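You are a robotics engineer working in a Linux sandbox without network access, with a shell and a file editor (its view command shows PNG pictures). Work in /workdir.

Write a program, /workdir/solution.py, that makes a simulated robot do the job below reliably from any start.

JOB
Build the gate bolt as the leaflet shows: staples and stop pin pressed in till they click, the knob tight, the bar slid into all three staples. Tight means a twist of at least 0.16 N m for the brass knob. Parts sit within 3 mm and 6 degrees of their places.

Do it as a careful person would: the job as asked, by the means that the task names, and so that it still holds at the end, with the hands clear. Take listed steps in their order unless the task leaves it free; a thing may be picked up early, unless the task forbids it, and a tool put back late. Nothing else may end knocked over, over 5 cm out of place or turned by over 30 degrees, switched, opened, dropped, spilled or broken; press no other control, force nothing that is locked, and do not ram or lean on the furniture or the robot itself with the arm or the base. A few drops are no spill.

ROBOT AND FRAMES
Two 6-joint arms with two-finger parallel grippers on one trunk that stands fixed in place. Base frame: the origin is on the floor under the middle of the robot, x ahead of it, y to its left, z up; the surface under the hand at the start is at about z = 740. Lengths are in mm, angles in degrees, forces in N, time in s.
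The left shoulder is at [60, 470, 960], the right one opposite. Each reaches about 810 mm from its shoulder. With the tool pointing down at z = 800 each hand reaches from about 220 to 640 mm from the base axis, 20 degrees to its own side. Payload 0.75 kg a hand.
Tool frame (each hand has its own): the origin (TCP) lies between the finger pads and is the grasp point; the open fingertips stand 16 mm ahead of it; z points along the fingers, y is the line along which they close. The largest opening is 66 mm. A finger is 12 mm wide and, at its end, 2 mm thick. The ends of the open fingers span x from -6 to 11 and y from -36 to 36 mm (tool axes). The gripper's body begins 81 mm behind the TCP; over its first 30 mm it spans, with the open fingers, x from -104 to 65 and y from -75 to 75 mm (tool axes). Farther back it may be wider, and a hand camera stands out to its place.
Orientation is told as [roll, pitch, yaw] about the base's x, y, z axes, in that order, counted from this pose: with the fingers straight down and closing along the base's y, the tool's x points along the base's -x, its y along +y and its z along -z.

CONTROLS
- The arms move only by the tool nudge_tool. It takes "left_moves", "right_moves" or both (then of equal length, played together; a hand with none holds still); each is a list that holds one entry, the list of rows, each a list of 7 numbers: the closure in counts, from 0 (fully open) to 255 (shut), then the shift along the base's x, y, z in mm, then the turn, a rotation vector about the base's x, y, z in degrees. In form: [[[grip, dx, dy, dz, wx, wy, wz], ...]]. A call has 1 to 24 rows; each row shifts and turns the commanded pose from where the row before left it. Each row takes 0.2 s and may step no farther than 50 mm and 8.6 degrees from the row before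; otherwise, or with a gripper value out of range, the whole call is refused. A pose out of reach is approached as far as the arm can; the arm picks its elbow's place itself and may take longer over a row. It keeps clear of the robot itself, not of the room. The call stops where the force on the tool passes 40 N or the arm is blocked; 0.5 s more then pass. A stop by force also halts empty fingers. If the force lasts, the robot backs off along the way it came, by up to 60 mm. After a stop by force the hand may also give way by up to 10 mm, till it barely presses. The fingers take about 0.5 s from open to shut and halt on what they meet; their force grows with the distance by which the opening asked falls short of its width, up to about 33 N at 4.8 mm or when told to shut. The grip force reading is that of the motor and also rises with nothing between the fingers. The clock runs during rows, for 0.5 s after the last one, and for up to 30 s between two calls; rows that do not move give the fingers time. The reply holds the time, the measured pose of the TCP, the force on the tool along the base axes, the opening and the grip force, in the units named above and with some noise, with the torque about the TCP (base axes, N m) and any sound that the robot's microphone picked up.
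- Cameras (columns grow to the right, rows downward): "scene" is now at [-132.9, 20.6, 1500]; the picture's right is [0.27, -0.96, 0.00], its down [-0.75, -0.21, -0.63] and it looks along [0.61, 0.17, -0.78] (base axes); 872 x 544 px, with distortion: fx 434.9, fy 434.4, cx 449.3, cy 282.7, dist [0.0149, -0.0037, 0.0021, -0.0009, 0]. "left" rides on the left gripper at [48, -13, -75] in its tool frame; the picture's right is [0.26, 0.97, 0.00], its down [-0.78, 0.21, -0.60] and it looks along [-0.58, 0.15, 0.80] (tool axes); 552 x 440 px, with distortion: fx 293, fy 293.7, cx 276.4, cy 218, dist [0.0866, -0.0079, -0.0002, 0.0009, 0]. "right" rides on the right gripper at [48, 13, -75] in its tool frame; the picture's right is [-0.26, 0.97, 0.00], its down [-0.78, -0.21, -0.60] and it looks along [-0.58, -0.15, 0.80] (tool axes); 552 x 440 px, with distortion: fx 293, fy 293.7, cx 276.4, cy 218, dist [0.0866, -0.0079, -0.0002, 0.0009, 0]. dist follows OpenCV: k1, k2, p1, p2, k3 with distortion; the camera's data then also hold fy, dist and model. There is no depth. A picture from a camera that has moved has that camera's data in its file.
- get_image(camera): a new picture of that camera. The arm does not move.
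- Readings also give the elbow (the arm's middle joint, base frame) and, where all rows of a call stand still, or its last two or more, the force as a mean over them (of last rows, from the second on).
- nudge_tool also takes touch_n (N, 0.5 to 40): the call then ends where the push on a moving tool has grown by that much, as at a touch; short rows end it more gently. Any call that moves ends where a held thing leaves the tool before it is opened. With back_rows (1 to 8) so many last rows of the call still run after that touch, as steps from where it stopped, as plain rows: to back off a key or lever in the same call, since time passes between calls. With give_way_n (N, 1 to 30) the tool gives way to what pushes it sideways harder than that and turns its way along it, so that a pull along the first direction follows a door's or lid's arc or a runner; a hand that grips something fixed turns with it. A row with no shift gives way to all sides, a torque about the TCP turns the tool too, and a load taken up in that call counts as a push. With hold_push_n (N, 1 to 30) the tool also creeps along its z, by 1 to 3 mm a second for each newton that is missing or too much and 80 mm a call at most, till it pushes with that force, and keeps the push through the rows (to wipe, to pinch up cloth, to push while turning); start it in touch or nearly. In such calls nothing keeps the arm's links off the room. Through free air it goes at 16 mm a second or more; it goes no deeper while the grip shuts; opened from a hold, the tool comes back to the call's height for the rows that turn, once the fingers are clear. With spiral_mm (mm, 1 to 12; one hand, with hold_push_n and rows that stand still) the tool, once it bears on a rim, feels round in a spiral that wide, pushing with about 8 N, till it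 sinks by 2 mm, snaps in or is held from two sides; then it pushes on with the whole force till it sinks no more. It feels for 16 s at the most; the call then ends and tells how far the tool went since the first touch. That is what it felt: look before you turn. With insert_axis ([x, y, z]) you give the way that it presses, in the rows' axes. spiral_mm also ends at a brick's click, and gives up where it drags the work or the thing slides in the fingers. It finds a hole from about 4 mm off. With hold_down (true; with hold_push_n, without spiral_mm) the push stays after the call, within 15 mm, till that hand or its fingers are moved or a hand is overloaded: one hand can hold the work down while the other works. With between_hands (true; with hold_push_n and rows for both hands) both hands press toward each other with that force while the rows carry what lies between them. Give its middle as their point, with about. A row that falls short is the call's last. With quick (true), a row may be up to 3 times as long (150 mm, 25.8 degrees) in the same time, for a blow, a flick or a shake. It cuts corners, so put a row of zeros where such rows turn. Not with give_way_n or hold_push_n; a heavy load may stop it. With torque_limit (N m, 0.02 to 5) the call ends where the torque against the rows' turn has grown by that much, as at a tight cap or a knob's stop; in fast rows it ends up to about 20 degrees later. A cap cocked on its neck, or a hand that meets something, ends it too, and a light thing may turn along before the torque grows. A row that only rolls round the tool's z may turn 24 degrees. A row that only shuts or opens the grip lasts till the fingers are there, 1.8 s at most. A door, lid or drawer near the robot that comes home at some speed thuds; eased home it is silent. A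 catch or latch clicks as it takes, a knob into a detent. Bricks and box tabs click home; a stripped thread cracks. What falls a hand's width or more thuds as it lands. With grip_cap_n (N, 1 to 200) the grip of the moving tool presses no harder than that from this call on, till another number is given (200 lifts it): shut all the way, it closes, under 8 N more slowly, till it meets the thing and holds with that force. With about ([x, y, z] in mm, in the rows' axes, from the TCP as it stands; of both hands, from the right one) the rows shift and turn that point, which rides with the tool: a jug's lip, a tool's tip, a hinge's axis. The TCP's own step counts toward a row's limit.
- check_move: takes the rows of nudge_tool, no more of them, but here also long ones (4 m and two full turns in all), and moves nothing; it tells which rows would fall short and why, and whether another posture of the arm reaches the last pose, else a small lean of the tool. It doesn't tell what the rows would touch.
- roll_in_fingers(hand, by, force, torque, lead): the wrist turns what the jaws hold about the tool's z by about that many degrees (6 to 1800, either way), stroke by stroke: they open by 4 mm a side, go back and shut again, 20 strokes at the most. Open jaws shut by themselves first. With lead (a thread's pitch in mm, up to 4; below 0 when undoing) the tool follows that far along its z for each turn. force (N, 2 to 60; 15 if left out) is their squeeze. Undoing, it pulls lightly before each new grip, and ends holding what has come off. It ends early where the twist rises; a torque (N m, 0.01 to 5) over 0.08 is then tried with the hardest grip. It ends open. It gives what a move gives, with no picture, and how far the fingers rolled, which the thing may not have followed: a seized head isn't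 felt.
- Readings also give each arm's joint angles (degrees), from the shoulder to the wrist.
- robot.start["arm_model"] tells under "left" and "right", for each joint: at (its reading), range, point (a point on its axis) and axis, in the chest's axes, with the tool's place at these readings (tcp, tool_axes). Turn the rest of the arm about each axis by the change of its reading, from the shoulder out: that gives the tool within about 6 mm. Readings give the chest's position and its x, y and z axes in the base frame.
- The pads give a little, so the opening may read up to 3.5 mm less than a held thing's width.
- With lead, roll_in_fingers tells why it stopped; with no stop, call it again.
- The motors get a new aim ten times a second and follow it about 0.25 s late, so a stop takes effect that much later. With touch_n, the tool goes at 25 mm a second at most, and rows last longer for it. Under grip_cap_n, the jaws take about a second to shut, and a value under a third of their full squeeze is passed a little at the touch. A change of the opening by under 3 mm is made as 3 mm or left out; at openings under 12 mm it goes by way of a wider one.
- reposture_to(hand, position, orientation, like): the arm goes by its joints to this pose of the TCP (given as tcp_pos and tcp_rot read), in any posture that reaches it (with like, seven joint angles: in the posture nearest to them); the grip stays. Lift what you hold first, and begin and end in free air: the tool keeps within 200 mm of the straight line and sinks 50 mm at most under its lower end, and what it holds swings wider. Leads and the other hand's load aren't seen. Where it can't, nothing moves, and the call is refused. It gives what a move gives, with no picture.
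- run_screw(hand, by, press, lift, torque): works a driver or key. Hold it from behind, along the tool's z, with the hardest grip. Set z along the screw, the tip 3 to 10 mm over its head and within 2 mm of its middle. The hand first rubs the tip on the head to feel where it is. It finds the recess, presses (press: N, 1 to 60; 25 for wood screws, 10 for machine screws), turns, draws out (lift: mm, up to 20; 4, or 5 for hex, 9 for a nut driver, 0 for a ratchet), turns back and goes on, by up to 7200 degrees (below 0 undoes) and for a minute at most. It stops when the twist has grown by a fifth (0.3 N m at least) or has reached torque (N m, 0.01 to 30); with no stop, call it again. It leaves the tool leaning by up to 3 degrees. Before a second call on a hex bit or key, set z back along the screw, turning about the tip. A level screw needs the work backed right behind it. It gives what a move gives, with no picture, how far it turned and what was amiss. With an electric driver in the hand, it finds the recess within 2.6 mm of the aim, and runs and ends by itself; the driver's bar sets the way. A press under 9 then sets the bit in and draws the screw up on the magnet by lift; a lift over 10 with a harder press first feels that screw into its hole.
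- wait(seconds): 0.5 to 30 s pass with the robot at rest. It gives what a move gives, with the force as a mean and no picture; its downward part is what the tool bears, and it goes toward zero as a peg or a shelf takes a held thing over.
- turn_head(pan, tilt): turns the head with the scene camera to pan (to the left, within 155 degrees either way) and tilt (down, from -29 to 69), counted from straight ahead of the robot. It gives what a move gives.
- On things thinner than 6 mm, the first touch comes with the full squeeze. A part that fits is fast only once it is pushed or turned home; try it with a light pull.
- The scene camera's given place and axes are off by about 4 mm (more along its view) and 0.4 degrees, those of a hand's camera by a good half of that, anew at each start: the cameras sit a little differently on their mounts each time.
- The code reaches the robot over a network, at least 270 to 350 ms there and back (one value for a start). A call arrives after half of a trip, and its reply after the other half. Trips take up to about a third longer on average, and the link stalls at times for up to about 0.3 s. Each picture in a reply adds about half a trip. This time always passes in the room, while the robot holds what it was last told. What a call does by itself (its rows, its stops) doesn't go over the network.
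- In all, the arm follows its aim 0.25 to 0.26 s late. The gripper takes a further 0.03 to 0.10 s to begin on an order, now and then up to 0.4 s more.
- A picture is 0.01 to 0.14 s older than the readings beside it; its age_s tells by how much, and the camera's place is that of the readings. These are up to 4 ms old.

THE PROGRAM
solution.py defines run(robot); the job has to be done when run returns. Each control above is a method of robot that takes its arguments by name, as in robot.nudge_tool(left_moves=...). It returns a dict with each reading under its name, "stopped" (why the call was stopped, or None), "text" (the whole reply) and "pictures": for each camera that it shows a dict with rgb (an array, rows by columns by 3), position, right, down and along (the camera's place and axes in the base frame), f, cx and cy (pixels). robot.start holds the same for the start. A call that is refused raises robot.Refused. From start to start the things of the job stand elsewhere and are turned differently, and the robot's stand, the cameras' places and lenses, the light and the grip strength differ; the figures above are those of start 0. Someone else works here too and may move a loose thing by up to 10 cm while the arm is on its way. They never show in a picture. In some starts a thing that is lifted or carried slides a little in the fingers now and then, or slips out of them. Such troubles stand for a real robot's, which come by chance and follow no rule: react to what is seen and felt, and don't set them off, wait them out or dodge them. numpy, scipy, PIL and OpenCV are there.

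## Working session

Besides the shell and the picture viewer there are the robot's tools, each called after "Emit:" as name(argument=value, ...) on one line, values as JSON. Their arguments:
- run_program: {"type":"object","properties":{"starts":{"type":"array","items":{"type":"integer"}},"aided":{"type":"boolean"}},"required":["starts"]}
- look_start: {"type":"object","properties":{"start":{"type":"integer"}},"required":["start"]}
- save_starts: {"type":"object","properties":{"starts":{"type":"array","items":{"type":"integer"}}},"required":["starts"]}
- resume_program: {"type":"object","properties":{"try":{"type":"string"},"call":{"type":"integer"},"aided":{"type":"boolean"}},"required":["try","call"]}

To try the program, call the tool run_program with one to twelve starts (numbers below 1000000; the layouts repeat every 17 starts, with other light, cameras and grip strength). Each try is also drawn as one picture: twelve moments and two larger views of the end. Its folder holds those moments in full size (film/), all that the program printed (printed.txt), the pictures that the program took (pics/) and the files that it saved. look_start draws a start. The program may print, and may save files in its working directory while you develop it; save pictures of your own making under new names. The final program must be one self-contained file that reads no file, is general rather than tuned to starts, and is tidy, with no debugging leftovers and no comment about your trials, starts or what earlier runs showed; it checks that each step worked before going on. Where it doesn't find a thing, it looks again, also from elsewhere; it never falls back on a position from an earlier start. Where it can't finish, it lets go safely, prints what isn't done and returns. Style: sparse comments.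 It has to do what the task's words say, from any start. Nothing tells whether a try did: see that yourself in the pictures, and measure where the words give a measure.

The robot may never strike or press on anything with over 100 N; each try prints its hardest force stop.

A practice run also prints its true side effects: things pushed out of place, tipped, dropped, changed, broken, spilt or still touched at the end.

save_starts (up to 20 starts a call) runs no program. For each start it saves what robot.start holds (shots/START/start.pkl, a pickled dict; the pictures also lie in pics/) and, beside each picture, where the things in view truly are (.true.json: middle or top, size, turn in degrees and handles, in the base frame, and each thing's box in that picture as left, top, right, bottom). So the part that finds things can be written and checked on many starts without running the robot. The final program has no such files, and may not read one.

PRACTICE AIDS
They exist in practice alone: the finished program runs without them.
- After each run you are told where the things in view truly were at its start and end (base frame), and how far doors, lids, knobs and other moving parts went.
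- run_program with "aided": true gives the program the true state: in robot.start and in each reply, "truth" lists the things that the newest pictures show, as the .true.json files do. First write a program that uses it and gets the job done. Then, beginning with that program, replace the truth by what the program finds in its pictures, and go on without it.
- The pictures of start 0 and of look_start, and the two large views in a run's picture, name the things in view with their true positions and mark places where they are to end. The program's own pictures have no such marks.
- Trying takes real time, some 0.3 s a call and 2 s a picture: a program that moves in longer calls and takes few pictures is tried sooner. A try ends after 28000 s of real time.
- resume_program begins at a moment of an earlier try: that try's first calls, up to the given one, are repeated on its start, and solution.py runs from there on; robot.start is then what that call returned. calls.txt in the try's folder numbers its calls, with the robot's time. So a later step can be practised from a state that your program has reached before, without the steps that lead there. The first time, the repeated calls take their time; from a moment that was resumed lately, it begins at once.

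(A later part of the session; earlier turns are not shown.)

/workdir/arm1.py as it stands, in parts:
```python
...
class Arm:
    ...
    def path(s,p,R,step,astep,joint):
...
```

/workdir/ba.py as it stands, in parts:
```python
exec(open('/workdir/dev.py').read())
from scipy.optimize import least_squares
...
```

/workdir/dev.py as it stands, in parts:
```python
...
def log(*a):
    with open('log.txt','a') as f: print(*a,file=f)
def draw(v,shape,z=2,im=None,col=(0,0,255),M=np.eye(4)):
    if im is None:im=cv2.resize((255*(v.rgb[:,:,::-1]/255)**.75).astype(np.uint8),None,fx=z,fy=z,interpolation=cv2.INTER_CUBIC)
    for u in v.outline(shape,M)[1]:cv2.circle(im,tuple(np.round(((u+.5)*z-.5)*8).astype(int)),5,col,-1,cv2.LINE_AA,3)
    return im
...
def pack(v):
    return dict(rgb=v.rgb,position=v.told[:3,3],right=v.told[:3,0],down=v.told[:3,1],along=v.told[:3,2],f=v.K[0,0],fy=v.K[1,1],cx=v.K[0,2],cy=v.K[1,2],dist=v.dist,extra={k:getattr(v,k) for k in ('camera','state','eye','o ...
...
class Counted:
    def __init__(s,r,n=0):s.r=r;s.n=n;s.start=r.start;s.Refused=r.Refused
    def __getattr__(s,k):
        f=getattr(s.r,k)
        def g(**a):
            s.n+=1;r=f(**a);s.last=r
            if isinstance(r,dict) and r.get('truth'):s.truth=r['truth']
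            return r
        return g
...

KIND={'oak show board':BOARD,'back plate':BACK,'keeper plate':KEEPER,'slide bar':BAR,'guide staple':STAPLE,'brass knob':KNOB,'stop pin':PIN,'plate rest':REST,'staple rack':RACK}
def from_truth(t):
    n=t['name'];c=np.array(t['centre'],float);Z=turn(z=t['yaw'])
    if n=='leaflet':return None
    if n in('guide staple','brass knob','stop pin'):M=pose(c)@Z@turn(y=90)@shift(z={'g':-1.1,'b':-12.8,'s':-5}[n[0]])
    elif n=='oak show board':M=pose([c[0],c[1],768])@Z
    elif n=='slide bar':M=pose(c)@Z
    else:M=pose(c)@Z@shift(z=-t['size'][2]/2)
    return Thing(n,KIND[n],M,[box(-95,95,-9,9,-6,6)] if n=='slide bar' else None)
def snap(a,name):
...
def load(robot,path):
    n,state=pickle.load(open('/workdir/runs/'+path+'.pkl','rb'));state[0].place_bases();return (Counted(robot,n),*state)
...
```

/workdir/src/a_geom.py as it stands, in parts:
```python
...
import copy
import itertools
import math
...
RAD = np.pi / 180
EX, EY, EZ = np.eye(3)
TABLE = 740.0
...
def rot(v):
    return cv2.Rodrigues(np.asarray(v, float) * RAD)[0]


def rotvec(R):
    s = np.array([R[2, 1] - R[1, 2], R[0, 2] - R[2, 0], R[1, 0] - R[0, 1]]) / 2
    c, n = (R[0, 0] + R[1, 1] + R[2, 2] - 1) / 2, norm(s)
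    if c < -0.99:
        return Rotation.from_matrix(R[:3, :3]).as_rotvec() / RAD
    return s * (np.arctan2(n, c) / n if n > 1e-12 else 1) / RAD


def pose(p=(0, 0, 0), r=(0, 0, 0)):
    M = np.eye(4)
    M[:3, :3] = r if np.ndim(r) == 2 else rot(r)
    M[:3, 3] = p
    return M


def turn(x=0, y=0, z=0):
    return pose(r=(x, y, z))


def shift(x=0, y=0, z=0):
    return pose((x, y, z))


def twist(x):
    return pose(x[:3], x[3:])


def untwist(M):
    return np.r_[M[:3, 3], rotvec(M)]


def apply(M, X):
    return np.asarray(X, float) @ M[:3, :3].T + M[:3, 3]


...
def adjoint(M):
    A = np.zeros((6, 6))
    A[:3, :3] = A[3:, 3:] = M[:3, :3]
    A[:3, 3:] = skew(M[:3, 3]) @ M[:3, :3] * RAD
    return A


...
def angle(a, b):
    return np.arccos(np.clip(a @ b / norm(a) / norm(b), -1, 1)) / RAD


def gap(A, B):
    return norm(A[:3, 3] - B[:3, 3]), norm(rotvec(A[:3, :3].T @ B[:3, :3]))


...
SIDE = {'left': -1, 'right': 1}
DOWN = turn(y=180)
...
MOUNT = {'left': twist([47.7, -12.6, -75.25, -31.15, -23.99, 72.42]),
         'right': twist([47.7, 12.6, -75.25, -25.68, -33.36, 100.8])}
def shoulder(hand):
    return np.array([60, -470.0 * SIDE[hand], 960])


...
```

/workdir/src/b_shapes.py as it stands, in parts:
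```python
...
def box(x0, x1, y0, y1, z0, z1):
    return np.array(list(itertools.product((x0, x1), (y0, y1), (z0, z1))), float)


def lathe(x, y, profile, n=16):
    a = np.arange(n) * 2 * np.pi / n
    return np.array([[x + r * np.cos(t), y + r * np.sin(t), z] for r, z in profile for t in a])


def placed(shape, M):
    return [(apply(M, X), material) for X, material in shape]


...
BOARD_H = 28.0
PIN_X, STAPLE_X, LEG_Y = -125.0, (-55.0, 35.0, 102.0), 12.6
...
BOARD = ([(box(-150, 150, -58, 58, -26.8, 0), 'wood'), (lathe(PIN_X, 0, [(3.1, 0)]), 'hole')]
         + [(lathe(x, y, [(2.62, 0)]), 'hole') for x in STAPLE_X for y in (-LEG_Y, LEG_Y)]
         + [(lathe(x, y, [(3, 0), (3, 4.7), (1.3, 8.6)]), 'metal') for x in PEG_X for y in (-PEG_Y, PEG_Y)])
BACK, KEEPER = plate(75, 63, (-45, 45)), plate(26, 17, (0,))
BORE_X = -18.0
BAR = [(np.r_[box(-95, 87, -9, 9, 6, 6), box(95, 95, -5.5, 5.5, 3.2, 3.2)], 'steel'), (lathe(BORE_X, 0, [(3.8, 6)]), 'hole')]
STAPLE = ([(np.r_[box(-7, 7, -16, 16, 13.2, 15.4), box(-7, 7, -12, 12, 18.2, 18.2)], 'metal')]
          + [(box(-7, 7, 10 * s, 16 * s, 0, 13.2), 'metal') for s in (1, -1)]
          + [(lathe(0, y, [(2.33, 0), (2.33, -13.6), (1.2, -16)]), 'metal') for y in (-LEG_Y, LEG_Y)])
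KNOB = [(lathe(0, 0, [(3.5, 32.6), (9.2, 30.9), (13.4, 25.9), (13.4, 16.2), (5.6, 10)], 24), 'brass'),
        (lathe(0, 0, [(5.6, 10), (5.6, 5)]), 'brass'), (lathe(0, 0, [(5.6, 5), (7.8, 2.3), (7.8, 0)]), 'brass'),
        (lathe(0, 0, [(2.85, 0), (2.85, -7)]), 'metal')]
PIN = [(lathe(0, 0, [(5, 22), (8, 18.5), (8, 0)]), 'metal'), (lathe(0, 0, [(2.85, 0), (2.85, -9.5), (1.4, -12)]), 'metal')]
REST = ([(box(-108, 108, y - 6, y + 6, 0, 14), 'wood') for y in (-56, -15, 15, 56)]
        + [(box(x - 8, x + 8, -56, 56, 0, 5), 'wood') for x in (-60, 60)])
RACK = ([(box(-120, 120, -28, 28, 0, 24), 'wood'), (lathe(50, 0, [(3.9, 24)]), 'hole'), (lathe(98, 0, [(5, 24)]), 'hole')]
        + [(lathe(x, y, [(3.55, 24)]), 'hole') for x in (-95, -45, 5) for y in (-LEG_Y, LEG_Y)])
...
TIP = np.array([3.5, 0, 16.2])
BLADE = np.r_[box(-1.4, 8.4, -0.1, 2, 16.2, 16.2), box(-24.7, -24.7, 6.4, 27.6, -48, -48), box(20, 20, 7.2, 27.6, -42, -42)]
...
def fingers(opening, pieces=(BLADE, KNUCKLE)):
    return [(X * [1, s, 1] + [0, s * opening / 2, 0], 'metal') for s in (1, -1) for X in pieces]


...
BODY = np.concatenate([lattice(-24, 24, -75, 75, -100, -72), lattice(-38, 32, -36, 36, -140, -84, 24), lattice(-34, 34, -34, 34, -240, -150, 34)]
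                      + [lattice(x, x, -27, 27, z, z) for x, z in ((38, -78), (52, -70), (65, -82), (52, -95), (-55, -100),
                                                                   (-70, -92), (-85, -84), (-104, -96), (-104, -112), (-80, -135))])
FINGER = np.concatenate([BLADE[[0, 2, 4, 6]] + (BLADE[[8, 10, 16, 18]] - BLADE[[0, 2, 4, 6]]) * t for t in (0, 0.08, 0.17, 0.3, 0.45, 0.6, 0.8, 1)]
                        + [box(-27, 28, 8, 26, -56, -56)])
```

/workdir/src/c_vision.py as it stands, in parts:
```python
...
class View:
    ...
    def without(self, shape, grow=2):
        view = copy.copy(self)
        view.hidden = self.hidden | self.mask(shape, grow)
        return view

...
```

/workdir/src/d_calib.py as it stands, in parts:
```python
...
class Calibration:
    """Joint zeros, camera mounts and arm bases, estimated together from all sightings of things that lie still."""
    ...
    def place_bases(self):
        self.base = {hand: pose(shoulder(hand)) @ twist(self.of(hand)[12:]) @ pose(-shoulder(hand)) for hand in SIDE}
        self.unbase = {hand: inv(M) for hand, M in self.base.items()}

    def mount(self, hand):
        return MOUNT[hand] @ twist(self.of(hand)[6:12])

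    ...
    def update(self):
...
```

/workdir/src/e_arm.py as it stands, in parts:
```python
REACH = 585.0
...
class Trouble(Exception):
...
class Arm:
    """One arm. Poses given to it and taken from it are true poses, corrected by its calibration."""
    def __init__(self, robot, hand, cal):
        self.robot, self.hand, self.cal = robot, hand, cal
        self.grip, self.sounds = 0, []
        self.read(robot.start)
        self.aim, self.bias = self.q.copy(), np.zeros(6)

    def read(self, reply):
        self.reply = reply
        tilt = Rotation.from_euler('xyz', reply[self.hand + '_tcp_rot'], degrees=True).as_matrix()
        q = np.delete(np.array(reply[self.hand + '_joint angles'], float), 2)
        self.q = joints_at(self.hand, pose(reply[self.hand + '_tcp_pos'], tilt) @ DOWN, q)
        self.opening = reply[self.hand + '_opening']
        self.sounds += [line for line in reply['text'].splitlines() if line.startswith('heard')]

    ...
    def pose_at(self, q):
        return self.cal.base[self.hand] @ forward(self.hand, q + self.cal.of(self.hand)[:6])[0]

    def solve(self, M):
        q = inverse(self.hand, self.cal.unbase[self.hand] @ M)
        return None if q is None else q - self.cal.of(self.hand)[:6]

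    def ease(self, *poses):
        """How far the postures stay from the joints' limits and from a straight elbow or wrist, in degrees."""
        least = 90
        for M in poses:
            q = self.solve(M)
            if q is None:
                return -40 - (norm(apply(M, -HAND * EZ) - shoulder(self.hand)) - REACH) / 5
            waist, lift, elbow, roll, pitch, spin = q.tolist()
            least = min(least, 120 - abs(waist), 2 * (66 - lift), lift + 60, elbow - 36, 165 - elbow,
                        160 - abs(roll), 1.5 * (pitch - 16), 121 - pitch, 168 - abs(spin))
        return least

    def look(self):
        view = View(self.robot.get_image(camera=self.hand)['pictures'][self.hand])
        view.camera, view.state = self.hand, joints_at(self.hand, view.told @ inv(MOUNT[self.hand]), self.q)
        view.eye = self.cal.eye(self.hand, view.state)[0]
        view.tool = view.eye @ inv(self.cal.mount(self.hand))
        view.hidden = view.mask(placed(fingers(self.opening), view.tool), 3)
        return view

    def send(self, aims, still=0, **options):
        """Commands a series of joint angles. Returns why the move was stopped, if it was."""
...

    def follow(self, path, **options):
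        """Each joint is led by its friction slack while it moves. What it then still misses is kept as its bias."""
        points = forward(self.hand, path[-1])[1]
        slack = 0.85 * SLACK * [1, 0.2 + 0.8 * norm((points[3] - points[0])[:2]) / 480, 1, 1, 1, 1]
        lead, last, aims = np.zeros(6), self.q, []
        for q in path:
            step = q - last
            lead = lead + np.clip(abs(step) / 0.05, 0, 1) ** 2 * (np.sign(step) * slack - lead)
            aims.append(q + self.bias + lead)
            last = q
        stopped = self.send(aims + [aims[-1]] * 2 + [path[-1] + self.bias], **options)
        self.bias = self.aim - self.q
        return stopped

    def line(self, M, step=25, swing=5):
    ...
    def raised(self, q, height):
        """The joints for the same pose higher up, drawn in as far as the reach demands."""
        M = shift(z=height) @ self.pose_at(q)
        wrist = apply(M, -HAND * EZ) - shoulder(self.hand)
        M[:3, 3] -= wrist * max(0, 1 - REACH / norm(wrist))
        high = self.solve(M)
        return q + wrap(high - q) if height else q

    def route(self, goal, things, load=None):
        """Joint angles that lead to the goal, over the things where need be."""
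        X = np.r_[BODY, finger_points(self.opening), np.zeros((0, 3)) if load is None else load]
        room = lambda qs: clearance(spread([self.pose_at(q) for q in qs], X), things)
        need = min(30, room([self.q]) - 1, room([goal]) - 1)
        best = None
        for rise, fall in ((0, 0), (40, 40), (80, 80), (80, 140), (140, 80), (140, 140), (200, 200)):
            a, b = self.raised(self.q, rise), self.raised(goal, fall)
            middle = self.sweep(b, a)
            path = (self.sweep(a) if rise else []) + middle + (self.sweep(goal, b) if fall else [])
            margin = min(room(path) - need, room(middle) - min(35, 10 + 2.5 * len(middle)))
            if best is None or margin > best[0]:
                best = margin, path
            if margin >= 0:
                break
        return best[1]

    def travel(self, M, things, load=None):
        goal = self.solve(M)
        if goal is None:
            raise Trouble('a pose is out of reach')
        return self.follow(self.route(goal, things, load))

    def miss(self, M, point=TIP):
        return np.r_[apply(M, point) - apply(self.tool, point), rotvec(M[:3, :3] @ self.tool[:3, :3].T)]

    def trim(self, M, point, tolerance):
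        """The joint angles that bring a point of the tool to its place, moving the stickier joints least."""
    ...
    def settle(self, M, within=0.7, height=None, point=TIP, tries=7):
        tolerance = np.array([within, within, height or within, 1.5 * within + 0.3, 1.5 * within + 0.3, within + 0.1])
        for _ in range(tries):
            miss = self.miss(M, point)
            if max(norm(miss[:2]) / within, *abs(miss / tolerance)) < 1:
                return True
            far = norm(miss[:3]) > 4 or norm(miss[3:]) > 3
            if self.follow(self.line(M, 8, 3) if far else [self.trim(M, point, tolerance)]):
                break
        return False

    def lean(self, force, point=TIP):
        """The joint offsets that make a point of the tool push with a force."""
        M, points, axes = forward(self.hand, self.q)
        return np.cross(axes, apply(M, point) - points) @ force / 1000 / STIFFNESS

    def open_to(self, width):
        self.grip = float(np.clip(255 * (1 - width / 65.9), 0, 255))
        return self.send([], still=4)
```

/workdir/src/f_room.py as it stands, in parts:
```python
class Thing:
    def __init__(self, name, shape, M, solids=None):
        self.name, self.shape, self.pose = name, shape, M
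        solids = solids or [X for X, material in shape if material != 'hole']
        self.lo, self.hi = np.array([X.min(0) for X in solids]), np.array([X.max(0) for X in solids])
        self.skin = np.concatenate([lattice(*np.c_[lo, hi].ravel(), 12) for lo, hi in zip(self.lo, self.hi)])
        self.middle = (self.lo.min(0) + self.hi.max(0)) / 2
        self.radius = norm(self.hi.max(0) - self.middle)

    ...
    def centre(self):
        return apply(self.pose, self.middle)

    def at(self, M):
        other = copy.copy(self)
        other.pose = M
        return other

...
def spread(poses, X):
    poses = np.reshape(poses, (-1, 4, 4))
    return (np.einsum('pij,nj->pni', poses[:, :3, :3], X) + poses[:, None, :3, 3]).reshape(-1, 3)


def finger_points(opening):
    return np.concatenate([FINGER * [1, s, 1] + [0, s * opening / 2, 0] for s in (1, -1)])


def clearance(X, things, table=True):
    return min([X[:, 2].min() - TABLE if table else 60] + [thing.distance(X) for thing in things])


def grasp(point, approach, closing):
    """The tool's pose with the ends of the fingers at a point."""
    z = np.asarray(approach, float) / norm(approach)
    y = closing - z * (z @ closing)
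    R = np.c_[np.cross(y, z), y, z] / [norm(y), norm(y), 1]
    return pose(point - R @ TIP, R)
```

View /workdir/v/a.png

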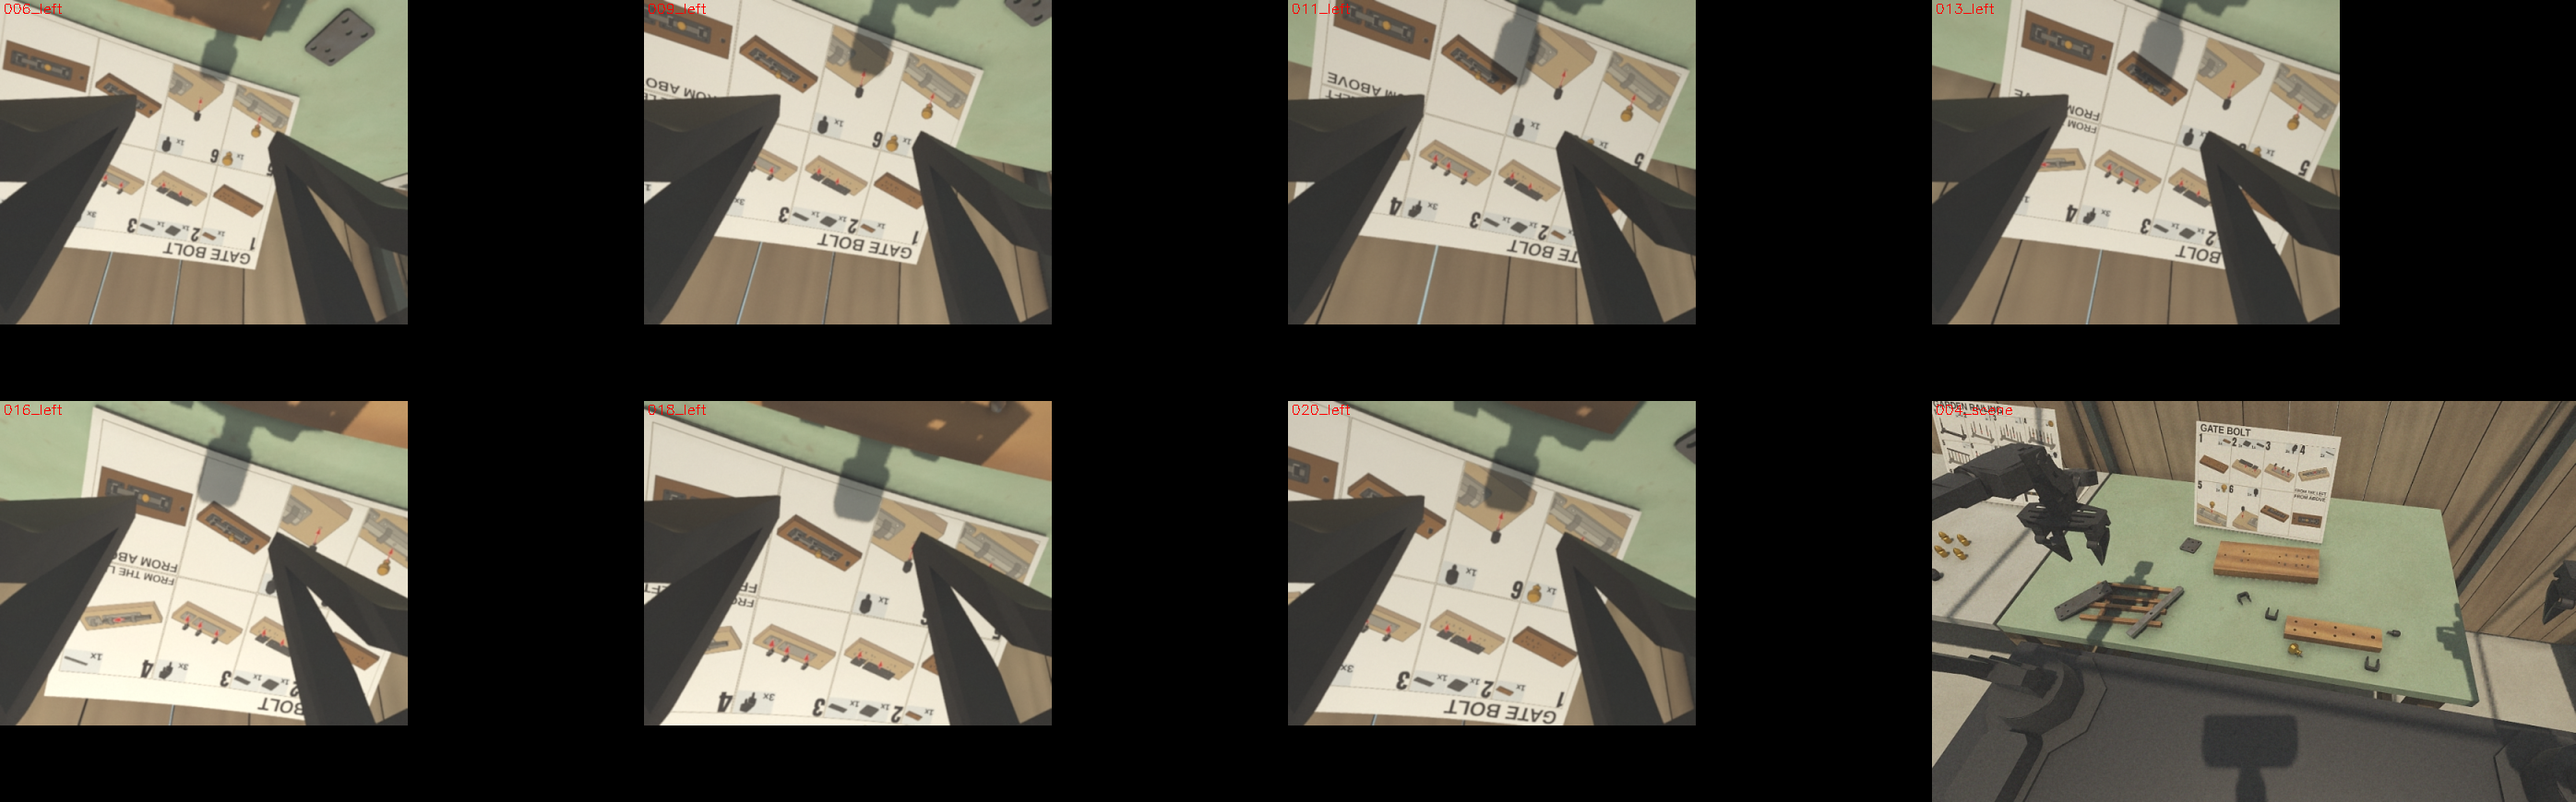

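```bash
cd /workdir && python - <<'E'
p='src/b_shapes.py';s=open(p).read()
s=s.replace("""(lathe(BORE_X, 0, [(3.8, 6)]), 'hole')]""","""(lathe(BORE_X, 0, [(3.8, 6)]), 'hole'),
       (box(-95, 87, -9, 9, -6, 6), 'unseen'), (box(87, 95, -5.5, 5.5, -3.2, 3.2), 'unseen')]""")
s=s.replace("""FINGER = np.concatenate([BLADE[[0, 2, 4, 6]] + (BLADE[[8, 10, 16, 18]] - BLADE[[0, 2, 4, 6]]) * t for t in (0, 0.08, 0.17, 0.3, 0.45, 0.6, 0.8, 1)]
                        + [box(-27, 28, 8, 26, -56, -56)])""","""FINGER = np.concatenate([BLADE[[0, 2, 4, 6]] + (BLADE[[8, 10, 16, 18]] - BLADE[[0, 2, 4, 6]]) * t for t in (0, 0.08, 0.17, 0.3, 0.45, 0.6, 0.8, 1)]
                        + [box(-27, 28, 8, 26, -56, -56)[::2]])
FINGER = np.r_[FINGER, (FINGER[1::4] + FINGER[3::4]) / 2]""")
open(p,'w').write(s)

p='src/f_room.py';s=open(p).read()
s=s.replace('''    def __init__(self, name, shape, M, solids=None):
        self.name, self.shape, self.pose = name, shape, M
        solids = solids or [X for X, material in shape if material != 'hole']
''','''    """`lying` is its pose on a point of the table. `carry` lists grips to move it with, `mount` those to build it in with."""

    def __init__(self, name, shape, lying=np.eye(4), carry=(), mount=None):
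        self.name, self.shape, self.lying, self.pose = name, shape, lying, lying
        self.carry, self.mount = carry, mount or carry
        solids = [X for X, material in shape if material not in ('hole', 'steel')]
''')
s+='''

Grip = collections.namedtuple('Grip', 'pose width opening weight')


def grips(point, down, across, width, tilts, gaps=(8, 4.5), weight=1.0, rise=0.0):
    """Grips across a part. A leaning tool is set higher by `rise` times the sine of its lean."""
    return [Grip(grasp(point - down * rise * abs(np.sin(tilt * RAD)), rot(across * tilt) @ down, across * sign), width,
                 min(width + 2 * gap, 65.9), weight * (1 - abs(tilt) / 70) * (1 if gap == gaps[0] else 0.8))
            for tilt in tilts for sign in (1, -1) for gap in gaps]


def slanted(point, width):
    """The grip on a lying part that leaves the hand clear of the board once the part stands upright."""
    approach = rot(40 * EY) @ EX
    return [Grip(grasp(point, approach, np.cross(EX, approach)), width, width + 2 * gap, weight) for gap, weight in ((8, 1), (4.5, 0.8))]


def plate_grips(x, across, width):
    return grips((x, 0, 1), -EZ, across, width, (0, 8, -8, 16, -16, 24, -24), (8,), 1 - abs(x) / 25, 4.9)


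def bar_grips(x):
    return grips((x, 0, -1.5), -EZ, EY, 18, (0, 10, -10, 20, -20, 30, -30), (7, 4.5), rise=4.9)


def on_side(height, middle):
    return shift(z=height) @ turn(y=90) @ shift(z=-middle)


LEANS = (0, 12, -12, 24, -24, 36, -36)
KINDS = {thing.name: thing for thing in (
    Thing('board', BOARD, shift(z=BOARD_H)),
    Thing('rack', RACK),
    Thing('rest', REST),
    Thing('back plate', BACK, carry=[grip for x in (0, 10, -10) for grip in plate_grips(x, EY, 54)]),
    Thing('keeper plate', KEEPER, carry=plate_grips(0, EY, 54) + plate_grips(0, EX, 52)),
    Thing('bar', BAR, shift(z=6), bar_grips(0)),
    Thing('knob', KNOB, on_side(13, 12.8), grips((3, 0, 21), EX, EY, 26, LEANS) + grips((2, 0, 12.8), EX, EZ, 39.6, LEANS[:3], weight=0.4),
          slanted((2.5, 0, 18.5), 26)),
    Thing('staple', STAPLE, on_side(7, 1.1), grips((2, 0, 8), EX, EY, 32, LEANS) + grips((2, 0, 15.7), EX, EZ, 5, LEANS[:3], (5,), 0.5),
          slanted((0, 0, 9), 32)),
    Thing('pin', PIN, on_side(8, 5), grips((2.5, 0, 9), EX, EY, 16, LEANS) + grips((2, 0, 5), EX, EZ, 34, LEANS[:3], weight=0.4),
          slanted((2, 0, 9), 16)))}


def best_of(options, bound, exact):
    """The option whose exact merit is highest and above zero. `bound` is a quick upper limit of that merit."""
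    top, choice = 0, None
    for limit, option in sorted(((bound(option), option) for option in options), key=lambda pair: -pair[0]):
        if limit <= top:
            break
        merit = min(limit, exact(option))
        if merit > top:
            top, choice = merit, option
    return choice


def leeway(M, opening, things):
    """How much room the hand has at a pose and on its way down to it. Zero is the least that will do."""
    tips = clearance(spread([shift(z=z) @ M for z in (3, 12)], finger_points(opening)), things, table=False)
    return min(3 * (tips - 2), clearance(spread([M, shift(z=30) @ M], BODY), things) - 7)
'''
open(p,'w').write(s)

p='src/e_arm.py';s=open(p).read()
s=s.replace("self.grip, self.sounds = 0, []","self.grip, self.sounds = 0, []\n        self.part = self.hold = None")
s=s.replace('''        stopped = self.send(aims + [aims[-1]] * 2 + [path[-1] + self.bias], **options)
        self.bias = self.aim - self.q
        return stopped
''','''        stopped = self.send(aims + [aims[-1]] * 2 + [path[-1] + self.bias])
        if stopped:
            raise Trouble(f'the {self.hand} arm was stopped: {stopped}')
        self.bias = self.aim - self.q
''').replace("def follow(self, path, **options):","def follow(self, path):")
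s=s.replace('''    def route(self, goal, things, load=None):
        """Joint angles that lead to the goal, over the things where need be."""
        X = np.r_[BODY, finger_points(self.opening), np.zeros((0, 3)) if load is None else load]
''','''    def route(self, goal, things):
        """Joint angles that lead to the goal, over the things where need be."""
        X = np.r_[BODY, finger_points(self.opening), apply(self.hold, self.part.skin) if self.part else finger_points(65.9 * (1 - self.grip / 255))]
''')
s=s.replace('''    def travel(self, M, things, load=None):''','''    def travel(self, M, things):''').replace("return self.follow(self.route(goal, things, load))","self.follow(self.route(goal, things))")
s=s.replace('''            if self.follow(self.line(M, 8, 3) if far else [self.trim(M, point, tolerance)]):
                break
        return False
''','''            self.follow(self.line(M, 8, 3) if far else [self.trim(M, point, tolerance)])
        return False

    def lower(self, M, point=TIP, step=2.5):
        """Goes down to a pose in small, corrected steps until it meets something. Returns how far it stays above."""
        free, stalls = self.bias, 0
        above = -self.miss(M, point)[2]
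        while above > 0.4 and stalls < 3:
            self.follow([self.trim(shift(z=max(above - step, -0.5)) @ M, point, np.array([0.6, 0.6, 0.7, 1.2, 1.2, 0.7]))])
            above, before = -self.miss(M, point)[2], above
            stalls = stalls + 1 if before - above < 0.5 else 0
            if before - above > 0.6 * step:
                free = self.bias
        self.relax(free)
        return above

    def relax(self, bias):
        self.bias = bias
        self.send([self.q + bias], still=1)

    def rise(self, height, back=0):
        self.follow(self.line(self.pose_at(self.raised(self.solve(self.tool @ shift(z=-back)), height)), 12))
''')
s=s.replace('''    def open_to(self, width):
        self.grip = float(np.clip(255 * (1 - width / 65.9), 0, 255))
        return self.send([], still=4)''','''    def open_to(self, width):
        grip, self.grip = self.grip, float(np.clip(255 * (1 - width / 65.9), 0, 255))
        if grip != self.grip or abs(self.opening - width) > 3:
            self.send([], still=3)''')
open(p,'w').write(s)
E
cat > src/j_job.py <<'E'


FLAT = np.array([5, 5, 0.5, 0.3, 0.3, 6])
PARKED = {hand: shift(250, -480 * SIDE[hand], 1050) @ DOWN for hand in SIDE}


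class Job:
    """The left arm builds. The right arm only brings things within its reach."""

    def __init__(self, robot):
        self.robot, self.cal = robot, Calibration()
        self.left, self.right = (Arm(robot, hand, self.cal) for hand in SIDE)
        self.things, self.board = [], None

    def besides(self, thing):
        return [other for other in self.things if other is not thing]

    def park(self, arm):
        if gap(arm.tool, PARKED[arm.hand])[0] > 60:
            arm.travel(PARKED[arm.hand], self.things)

    def use(self, arm):
        self.park(self.right if arm is self.left else self.left)
        return arm

    def view_of(self, arm, point, distances=(190, 230, 290), unlike=()):
        """A picture of a point, from as nearly above as the arm allows and from another side than the views in `unlike`."""
        camera = MOUNT[arm.hand][:3, 3]
        ray = 0.25 * EX - camera / norm(camera)
        ray /= norm(ray)

        def bound(M):
            ease = arm.ease(M)
            if ease <= 0:
                return ease
            sight = point - apply(M, camera)
            novelty = min([30] + [angle(sight, point - view.eye[:3, 3]) for view in unlike]) / 30
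            return (min(ease, 12) * novelty * (distances[0] / norm(sight)) ** 1.5 * (1 - angle(sight, -EZ) / 100)
                    / (1 + norm(arm.solve(M) - arm.q) / 600))

        turns = [(turn(z=yaw) @ turn(x=lean) @ turn(y=tilt) @ DOWN)[:3, :3]
                 for yaw in range(0, 360, 30) for lean in (0, 20, -20) for tilt in range(-45, 46, 15)]
        M = best_of([pose(point - R @ (camera + ray * d), R) for R in turns for d in distances], bound,
                    lambda M: clearance(spread(M, np.r_[BODY, finger_points(66)]), self.things) - 30)
        if M is None:
            raise Trouble('there is no place to look from')
        self.use(arm).open_to(66)
        arm.travel(M, self.things)
        return arm.look()

    def locate(self, arm, thing):
        views = [self.view_of(arm, thing.centre)]
        leans = thing.name in ('back plate', 'keeper plate', 'bar')
        if leans:
            views.append(self.view_of(arm, thing.centre, unlike=views))
        found = search(views, thing, leans)
        if found.score < 0.3:
            raise Trouble(f'the {thing.name} is not where it was')
        thing.pose = found.pose

    def confirm(self, view, thing, least=0.3):
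        found = fit([view], thing.shape, thing.pose, FLAT)
        if found.score < least:
            raise Trouble(f'the {thing.name} has moved')
        thing.pose = found.pose

    def see_board(self, view):
        found = fit([view], self.board.shape, self.board.pose, [2, 2, 0.6, 0.15, 0.15, 0.6])
        if found.score < 0.4:
            raise Trouble('the board has moved')
        self.board.pose = found.pose

    def see_hold(self, arm, view):
        """Measures how the part sits in the fingers. They keep it centred, but it can slide and swing between them."""
        M, tips = view.tool @ arm.hold, view.tool @ pose(TIP)
        A = adjoint(pose(tips[:3, 3] - M[:3, 3], tips[:3, :3]))
        found = fit([view], arm.part.shape, M, A @ np.diag([1.5, 0.4, 1.5, 1, 3, 1]) ** 2 @ A.T)
        if found.score < 0.3:
            raise Trouble(f'the {arm.part.name} has slipped')
        arm.hold = inv(view.tool) @ found.pose

    def pick(self, arm, part, grip):
        self.use(arm).open_to(grip.opening)
        arm.travel(shift(z=38) @ part.pose @ grip.pose, self.things)
        self.confirm(arm.look(), part)
        G = part.pose @ grip.pose
        arm.settle(shift(z=10) @ G, 1.5, 3)
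        arm.settle(G, 1.0, 0.7, tries=4)
        if norm(arm.miss(G)[:3]) > 3.5:
            raise Trouble(f'the fingers did not get down beside the {part.name}')
        off = untwist(pose(-TIP) @ inv(arm.tool) @ G @ pose(TIP)) * [1, 0, 1, 0, 1, 0]
        arm.open_to(0)
        if not -4.5 < arm.opening - grip.width < 2:
            raise Trouble(f'the grip on the {part.name} failed')
        arm.part, arm.hold, arm.taken = part, pose(TIP) @ twist(off) @ pose(-TIP) @ inv(grip.pose), grip
        self.things.remove(part)
        arm.rise(35)

    def release(self, arm):
        part, arm.part = arm.part, None
        part.pose = arm.tool @ arm.hold
        self.things.append(part)
        arm.open_to(arm.opening + 9)

    def put_down(self, arm, M):
        part = arm.part
        arm.travel(shift(z=25) @ M @ inv(arm.hold), self.things)
        arm.settle(shift(z=5) @ M @ inv(arm.hold), 2)
        arm.lower(M @ inv(arm.hold))
        self.release(arm)
        part.pose = shift(z=M[2, 3] - part.pose[2, 3]) @ part.pose
        arm.rise(35)

    def plan_mount(self, part, seats):
        """A grip of the left hand with which the part can be both taken and seated, and that seat."""
        arm, others = self.left, self.besides(part)

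        def ends(option):
            grip, seat = option
            return part.pose @ grip.pose, shift(z=4) @ self.board.pose @ seat @ grip.pose

        def exact(option):
            (start, end), grip = ends(option), option[0]
            return grip.weight * min(leeway(start, grip.opening, others), leeway(end, grip.width + 8, others))

        return best_of(itertools.product(part.mount, seats), lambda option: option[0].weight * min(arm.ease(*ends(option)), 18), exact)

    def plan_move(self, part, keep_free=()):
        """An arm, a grip and a free place on the table where the left hand can take the part for building."""
        others = self.besides(part)
        ready = sorted(part.mount, key=lambda grip: -grip.weight)[:2]
        places = [pose((x, y, TABLE), (0, 0, yaw)) @ part.lying
                  for x in range(295, 530, 28) for y in range(-90, 560, 28) for yaw in range(0, 360, 30)]
        places = [(M, max(self.left.ease(M @ grip.pose) for grip in ready) - 4) for M in places]
        places = [(M, min(ease, 16)) for M, ease in places if ease > 0]
        takes = [(arm, grip, min(arm.ease(part.pose @ grip.pose), 16)) for arm in (self.left, self.right) for grip in part.carry]
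        takes = [(arm, grip, min(ease, leeway(part.pose @ grip.pose, grip.opening, others))) for arm, grip, ease in takes if ease > 0]
        takes = sorted((take for take in takes if take[2] > 0), key=lambda take: -take[1].weight * take[2])[:14]

        @functools.cache
        def room(k):
            X = apply(places[k][0], part.skin)
            free = min(clearance(X, others, table=False) - 14, clearance(X, keep_free, table=False) - 14, X[:, 0].min() - 272)
            return free if free <= 0 else min(free, max(leeway(places[k][0] @ grip.pose, grip.opening, others) for grip in ready))

        def weight(option):
            (_, grip, _), k = option
            return grip.weight / (1 + gap(places[k][0], part.pose)[0] / 2000)

        def bound(option):
            (arm, grip, merit), k = option
            return weight(option) * min(merit, places[k][1], arm.ease(places[k][0] @ grip.pose))

        def exact(option):
            (_, grip, _), k = option
            return room(k) if room(k) <= 0 else weight(option) * min(room(k), leeway(places[k][0] @ grip.pose, grip.width + 9, others))

        choice = best_of(itertools.product(takes, range(len(places))), bound, exact)
        if choice is None:
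            raise Trouble(f'there is no way to move the {part.name}')
        return choice[0][0], choice[0][1], places[choice[1]][0]

    def nearer_arm(self, thing):
        return self.left if norm((thing.centre - shoulder('left'))[:2]) < 640 or thing.centre[1] > 0 else self.right

    def move(self, part, keep_free=()):
        arm, grip, place = self.plan_move(part, keep_free)
        self.pick(arm, part, grip)
        self.put_down(arm, place)

    def fetch(self, part, seats):
        """Takes a part in the left hand, if need be after laying it elsewhere. Returns the seat that suits the grip."""
        for _ in range(3):
            self.locate(self.nearer_arm(part), part)
            plan = self.plan_mount(part, seats)
            if plan:
                self.pick(self.left, part, plan[0])
                return plan[1]
            self.move(part)
        raise Trouble(f'there is no good grip on the {part.name}')

    def over(self, seat, height):
        return shift(z=height) @ self.board.pose @ seat @ inv(self.left.hold)

    def sight(self):
        arm = self.left
        view = arm.look()
        self.see_hold(arm, view)
        self.see_board(view.without(placed(arm.part.shape, view.tool @ arm.hold), 4))

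    def insert(self, seat, touch, enough, deep):
        """Lowers the held part into its seat. The heights are above the seat: first contact, safe to let go, lowest aim."""
        arm = self.left
        arm.travel(self.over(seat, touch + 28), self.things)
        for _ in range(4):
            arm.settle(self.over(seat, touch + 10), 2, 3)
            self.sight()
            point = apply(arm.hold, (0, 0, arm.part.lo[:, 2].min()))
            arm.settle(self.over(seat, touch + 3), 0.7, 1.5, point)
            if deep + arm.lower(self.over(seat, deep), point) < enough:
                return
            arm.rise(10)
        raise Trouble(f'the {arm.part.name} does not go in')

    def build_in(self, part, seat):
        self.things.remove(part)
        self.board.__dict__.update(Thing('board', self.board.shape + placed(part.shape, seat), self.board.lying).at(self.board.pose).__dict__)

    def press(self, top):
        """Presses with the shut fingers on a point until something clicks."""
        arm = self.left
        options = [(grasp(top - rot(across * tilt) @ np.cross(EZ, across) * 4 * np.sign(tilt), rot(across * tilt) @ -EZ, across), 1 - abs(tilt) / 50)
                   for across in (rot(a * EZ) @ EX for a in range(0, 360, 30)) for tilt in (0, 8, -8, 16, -16, 24, -24, 32, -32)]
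        choice = best_of(options, lambda o: o[1] * min(arm.ease(o[0]), 18) / (1 + norm(arm.solve(o[0]) - arm.q) / 2000) if arm.ease(o[0]) > 0 else 0,
                         lambda o: o[1] * leeway(shift(z=6) @ o[0], 0, self.things))
        if choice is None:
            raise Trouble('there is no room to press')
        G = choice[0]
        point = apply(inv(G), top)
        arm.open_to(0)
        arm.travel(shift(z=25) @ G, self.things)
        arm.settle(shift(z=4) @ G, 0.9, 1.5, point)
        free, heard, start = arm.bias, len(arm.sounds), arm.q
        for force in (7, 13, 19, 25, 31):
            aim = arm.trim(shift(z=-arm.miss(G, point)[2]) @ G, point, np.array([2, 2, 1, 3, 3, 3])) + arm.lean(-force * EZ, point)
            stopped = arm.send([(arm.aim + aim) / 2, aim], still=4)
            if stopped or arm.sounds[heard:]:
                break
        level = apply(arm.tool, point)[2]
        arm.relax(free)
        arm.rise(30)
        return level, arm.sounds[heard:]
E
sed -i 's/^import itertools/import functools\nimport itertools/' src/a_geom.py
cat > src/h_find.py <<'E'


def search(views, thing, leans):
    doubt = [15, 15, 10, 15, 15, 15] if leans else [15, 15, 0.5, 0.3, 0.3, 15]
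    return max((fit(views, thing.shape, thing.pose, doubt, WIDE if k else NEAR) for k in range(2)), key=lambda f: f.score)
E
python - <<'E'
p='/workdir/dev.py';s=open(p).read()
s=s.replace("""    return Thing(n,KIND[n],M,[box(-95,95,-9,9,-6,6)] if n=='slide bar' else None)""","""    return KINDS[NAME[n]].at(M)""")
s=s.replace("def from_truth","NAME={'oak show board':'board','back plate':'back plate','keeper plate':'keeper plate','slide bar':'bar','guide staple':'staple','brass knob':'knob','stop pin':'pin','plate rest':'rest','staple rack':'rack'}\ndef from_truth")
s+='''
# ---- tracing
import traceback
_fit=fit;TR={'n':0,'depth':0,'fits':[],'job':None}
def fit(views,shape,guess,spread,reaches=NEAR,start=None):
    f=_fit(views,shape,guess,spread,reaches,start);TR['fits'].append((views,shape,guess,f));TR['fits']=TR['fits'][-200:];return f
def brief(x):
    if isinstance(x,Arm):return x.hand
    if isinstance(x,Thing):return x.name+str(np.round(x.centre).astype(int))
    if isinstance(x,Grip):return f'grip(z{np.round(x.pose[:3,2],2)},o{x.opening:.0f},w{x.weight:.2f})'
    if isinstance(x,np.ndarray) and x.shape==(4,4):return f'@{np.round(x[:3,3],1)}'
    if isinstance(x,np.ndarray):return str(np.round(x,1)) if x.size<8 else '[..]'
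    if isinstance(x,(tuple,list)):return '('+','.join(map(brief,x[:4]))+')'
    if isinstance(x,(float,np.floating)):return f'{x:.2f}'
    if isinstance(x,(int,str,bool,np.bool_)) or x is None:return str(x)
    return type(x).__name__
def traced(cls,name,pics=False,after=None):
    if not hasattr(cls,name):return
    f=getattr(cls,name)
    def g(self,*a,**k):
        n0=self.robot.n;ind='  '*TR['depth'];t0=time.process_time()
        if pics:TR['fits']=[]
        if name in HEAD:log(f'{ind}{n0} > {name}',*map(brief,a))
        TR['depth']+=1;r=None
        try:
            r=f(self,*a,**k);return r
        except Trouble as e:
            r='!! '+str(e);raise
        finally:
            TR['depth']-=1;dt=time.process_time()-t0
            log(f'{ind}{n0}-{self.robot.n} {name}',*([] if name in HEAD else map(brief,a)),'=>',brief(r),after(self,a,k) if after else '',f'cpu{dt:.1f}' if dt>1.5 else '')
            if pics and TR['fits']:
                by={}
                for x in TR['fits']:
                    key=(len(x[1]),id(x[0][0].rgb))
                    if key not in by or x[3].score>=by[key][3].score:by[key]=x
                ims={}
                for vs,sh,gs,ft in by.values():
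                    log(f'{ind}    fit[{len(sh)}] s={ft.score:.2f} n={ft.count} d=',np.r_[ft.pose[:3,3]-gs[:3,3],rotvec(ft.pose[:3,:3]@gs[:3,:3].T)].round(1))
                    for v in vs:ims[id(v.rgb)]=draw(v,sh,1.5,ims.get(id(v.rgb)),M=ft.pose)
                for j,im in enumerate(ims.values()):cv2.imwrite(f'f{self.robot.n:04d}_{name}{j}.jpg',im)
                pickle.dump([([pack(v) for v in vs],sh,gs,ft.pose) for vs,sh,gs,ft in by.values()],open(f'v{self.robot.n:04d}_{name}.pkl','wb'))
    setattr(cls,name,g)
HEAD=('pick','move','fetch','insert','press','put_down','locate_','mount_plate','mount_snap','mount_bar','mount_knob','pull','calibrate','slide','recover','bring_board')
for _n in HEAD+('plan_mount','plan_move','plan_pull','park'):traced(Job,_n)
for _n in('locate','confirm','sight','see_seated','see_bar','survey','find_board'):traced(Job,_n,True)
def _miss(a,ar,k):
    pt=k.get('point',next((x for x in ar[1:] if isinstance(x,np.ndarray)),TIP));return f"miss {a.miss(ar[0],pt).round(1)} F{a.reply[a.hand+'_wrist_force']}"
traced(Arm,'settle',after=_miss);traced(Arm,'lower',after=_miss);traced(Arm,'travel',after=lambda a,ar,k:f'q{a.q.round(0)} t{a.reply["t"]}')
traced(Arm,'open_to',after=lambda a,ar,k:f'o={a.opening}')
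_read=Arm.read
def _r(a,reply):
    n=len(a.sounds);_read(a,reply)
    if a.sounds[n:] or reply.get('stopped'):log('      ***',a.robot.n,a.sounds[n:],reply.get('stopped'))
Arm.read=_r
def keep(job,name):
    pickle.dump(job,open(f'ck_{name}.pkl','wb'));log('=== ck',name,job.robot.n)
def restore(robot,path):
    job=pickle.load(open('/workdir/runs/'+path+'.pkl','rb'));job.robot.__init__(robot,job.robot.n)
    for t in job.things+[a.part for a in(job.left,job.right) if a.part]:
        if t.name in KINDS and t.name!='board':t.__dict__.update(KINDS[t.name].at(t.pose).__dict__)
    return job
def truth(job,*names):
    job.robot.get_image(camera='scene')
    log('TRUTH',[(t['name'],t['centre'],t['yaw'],t['tilt'],t['foot_top_z']) for t in job.robot.truth if any(n in t['name'] for n in names)])
def one(job,name):return min((t for t in job.things if t.name==name),key=lambda t:-t.centre[1])
'''
s=s.replace("""    def __getattr__(s,k):
        f=getattr(s.r,k)""","""    def __getattr__(s,k):
        if k.startswith('__') or k in('r','truth','last'):raise AttributeError(k)
        f=getattr(s.r,k)""")
open(p,'w').write(s)
E
cat > solution.py <<'E'
import sys;sys.path.insert(0,'/workdir')
from dev import *
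def run(robot):
    robot,cal,old=load(robot,'014_start0/ck_keeper')
    job=Job(robot);job.cal=job.left.cal=job.right.cal=cal
    job.things=[KINDS[NAME[t.name]].at(t.pose) for t in old];job.board=one(job,'board');a=job.left
    job.things.append(Thing('leaflet',[(box(730,790,-90,340,740,1010),'x')]))
    job.build_in(one(job,'keeper plate'),shift(102))
    p=one(job,'back plate')
    seat=job.fetch(p,[shift(-10)@turn(z=d) for d in(0,180)]);job.insert(seat,8.6,1.5,0);job.release(a);a.rise(40);job.build_in(p,seat);truth(job,'back','board');keep(job,'back')
    for x in STAPLE_X:
        p=one(job,'staple');seat=job.fetch(p,[shift(x,0,5)@turn(z=d) for d in(0,180)]);job.insert(seat,16,12,7);job.release(a);a.rise(25,15)
        job.press(apply(job.board.pose@seat,(0,0,19.7)));job.build_in(p,seat);truth(job,'staple','board');keep(job,f'staple{x:.0f}')
E
python - <<'E'
import sys;sys.path.insert(0,'/workdir')
from dev import *
n,(cal,old)=pickle.load(open('/workdir/runs/014_start0/ck_keeper.pkl','rb'));cal.place_bases()
class R: 
    start=pickle.load(open('/workdir/shots/0/start.pkl','rb'));Refused=Exception
import os;os.chdir('/tmp')
job=Job(Counted(R));job.cal=job.left.cal=job.right.cal=cal
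job.things=[KINDS[NAME[t.name]].at(t.pose) for t in old];job.board=one(job,'board')
job.build_in(one(job,'keeper plate'),shift(102))
for t in list(job.things):
    if t.name in('staple','knob','pin','back plate'):
        t0=time.time();print(brief(t),brief(job.plan_mount(t,[shift(35,0,5)@turn(z=d) for d in(0,180)])),end=' ');print(brief(job.plan_move(t)),time.time()-t0)
print(KINDS['staple'].mount[0].pose)
E
```

```text
back plate[403 539 753] (grip(z[-0.14  0.   -0.99],o66,w0.89),@[35.  0.  5.]) (left,grip(z[ 0.  0. -1.],o66,w1.00),@[463. 554. 740.]) 0.9372005462646484
staple[357 183 747] (grip(z[ 0.77  0.   -0.64],o48,w1.00),@[35.  0.  5.]) (left,grip(z[1. 0. 0.],o48,w1.00),@[352.1 190.  747. ]) 0.6283156871795654
staple[ 573 -258  747] None (right,grip(z[1. 0. 0.],o48,w1.00),@[380.1  -6.  747. ]) 0.7406637668609619
staple[314   8 747] None (left,grip(z[1. 0. 0.],o48,w1.00),@[324.1  22.  747. ]) 0.7085800170898438
knob[ 302 -158  753] None (right,grip(z[1. 0. 0.],o42,w1.00),@[379.  -18.8 753. ]) 0.7275323867797852
pin[ 343 -347  748] None (right,grip(z[ 0.98  0.   -0.21],o32,w0.83),@[383.3  52.5 748. ]) 0.7687621116638184
[[ -0.64  -0.     0.77 -10.16]
 [  0.     1.     0.     0.  ]
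 [ -0.77   0.    -0.64  22.09]
 [  0.     0.     0.     1.  ]]
```

Emit:
resume_program(try="014_start0", call=111, aided=true)

```text
start 0: the program crashed; ended at 241 s after 0 calls; force stops 0; side effects: none; picture: runs/017_start0/film.png
truly, at the start (base frame, mm): oak show board middle [558.0, 98.0, 758.0], turned -86.0 degrees; back plate middle [403.0, 539.0, 753.0], turned 66.0 degrees; keeper plate middle [351.0, 354.0, 757.0], turned 44.0 degrees; slide bar middle [515.0, 417.0, 754.0], turned -168.0 degrees; guide staple middle [357.0, 183.0, 747.0], turned 163.0 degrees; guide staple middle [573.0, -258.0, 747.0], turned 4.0 degrees; guide staple middle [314.0, 8.0, 747.0], turned -56.0 degrees; brass knob middle [302.0, -158.0, 753.0], turned -145.0 degrees; stop pin middle [343.0, -347.0, 748.0], turned -60.0 degrees; staple rack middle [370.0, -180.0, 752.0], turned -90.0 degrees; plate rest middle [381.0, 389.0, 747.0], turned -72.0 degrees
truly, at the end (base frame, mm): oak show board middle [514.0, 141.0, 758.0], turned -97.0 degrees; back plate middle [403.0, 539.0, 753.0], turned 66.0 degrees; keeper plate middle [502.0, 39.0, 770.0], turned -97.0 degrees; slide bar middle [515.0, 417.0, 754.0], turned -168.0 degrees; guide staple middle [357.0, 183.0, 747.0], turned 163.0 degrees; guide staple middle [573.0, -258.0, 747.0], turned 4.0 degrees; guide staple middle [314.0, 8.0, 747.0], turned -56.0 degrees; brass knob middle [302.0, -158.0, 753.0], turned -145.0 degrees; stop pin middle [343.0, -347.0, 748.0], turned -60.0 degrees; staple rack middle [370.0, -180.0, 752.0], turned -90.0 degrees; leaflet middle [770.0, 124.0, 873.0], turned -96.0 degrees; plate rest middle [382.0, 389.0, 747.0], turned -72.0 degrees
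Traceback (most recent call last):
  File "solution.py", line 10, in run
    seat=job.fetch(p,[shift(-10)@turn(z=d) for d in(0,180)]);job.insert(seat,8.6,1.5,0);job.release(a);a.rise(40);job.build_in(p,seat);truth(job,'back','board');keep(job,'back')
  File "/workdir/dev.py", line 99, in g
    r=f(self,*a,**k);return r
  File "/workdir/src/j_job.py", line 174, in fetch
    self.locate(self.nearer_arm(part), part)
    ~~~~~~~~~~~^^^^^^^^^^^^^^^^^^^^^^^^^^^^^
  File "/workdir/dev.py", line 99, in g
    r=f(self,*a,**k);return r
  File "/workdir/src/j_job.py", line 52, in locate
    views = [self.view_of(arm, thing.centre)]
             ~~~~~~~~~~~~^^^^^^^^^^^^^^^^^^^
  File "/workdir/src/j_job.py", line 43, in view_of
    M = best_of([pose(point - R @ (camera + ray * d), R) for R in turns for d in distances], bound,
  File "/workdir/src/f_room.py", line 101, in best_of
    for limit, option in sorted(((bound(option), option) for option in options), key=lambda pair: -pair[0]):
                         ~~~~~~^^^^^^^^^^^^^^^^^^^^^^^^^^^^^^^^^^^^^^^^^^^^^^^^^^^^^^^^^^^^^^^^^^^^^^^^^^^^
  File "/workdir/src/f_room.py", line 101, in <genexpr>
    for limit, option in sorted(((bound(option), option) for option in options), key=lambda pair: -pair[0]):
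                                  ~~~~~^^^^^^^^
  File "/workdir/src/j_job.py", line 39, in bound
    / (1 + norm(arm.solve(M) - arm.q) / 600))
                ~~~~~~~~~~~~~^~~~~~~
TypeError: unsupported operand type(s) for -: 'NoneType' and 'float'
```

```bash
cd /workdir && python - <<'E'
p='src/e_arm.py';s=open(p).read()
s=s.replace("return -40 - (norm(apply(M, -HAND * EZ) - shoulder(self.hand)) - REACH) / 5","return -90")
open(p,'w').write(s)
E
```

```text
(no output)
```

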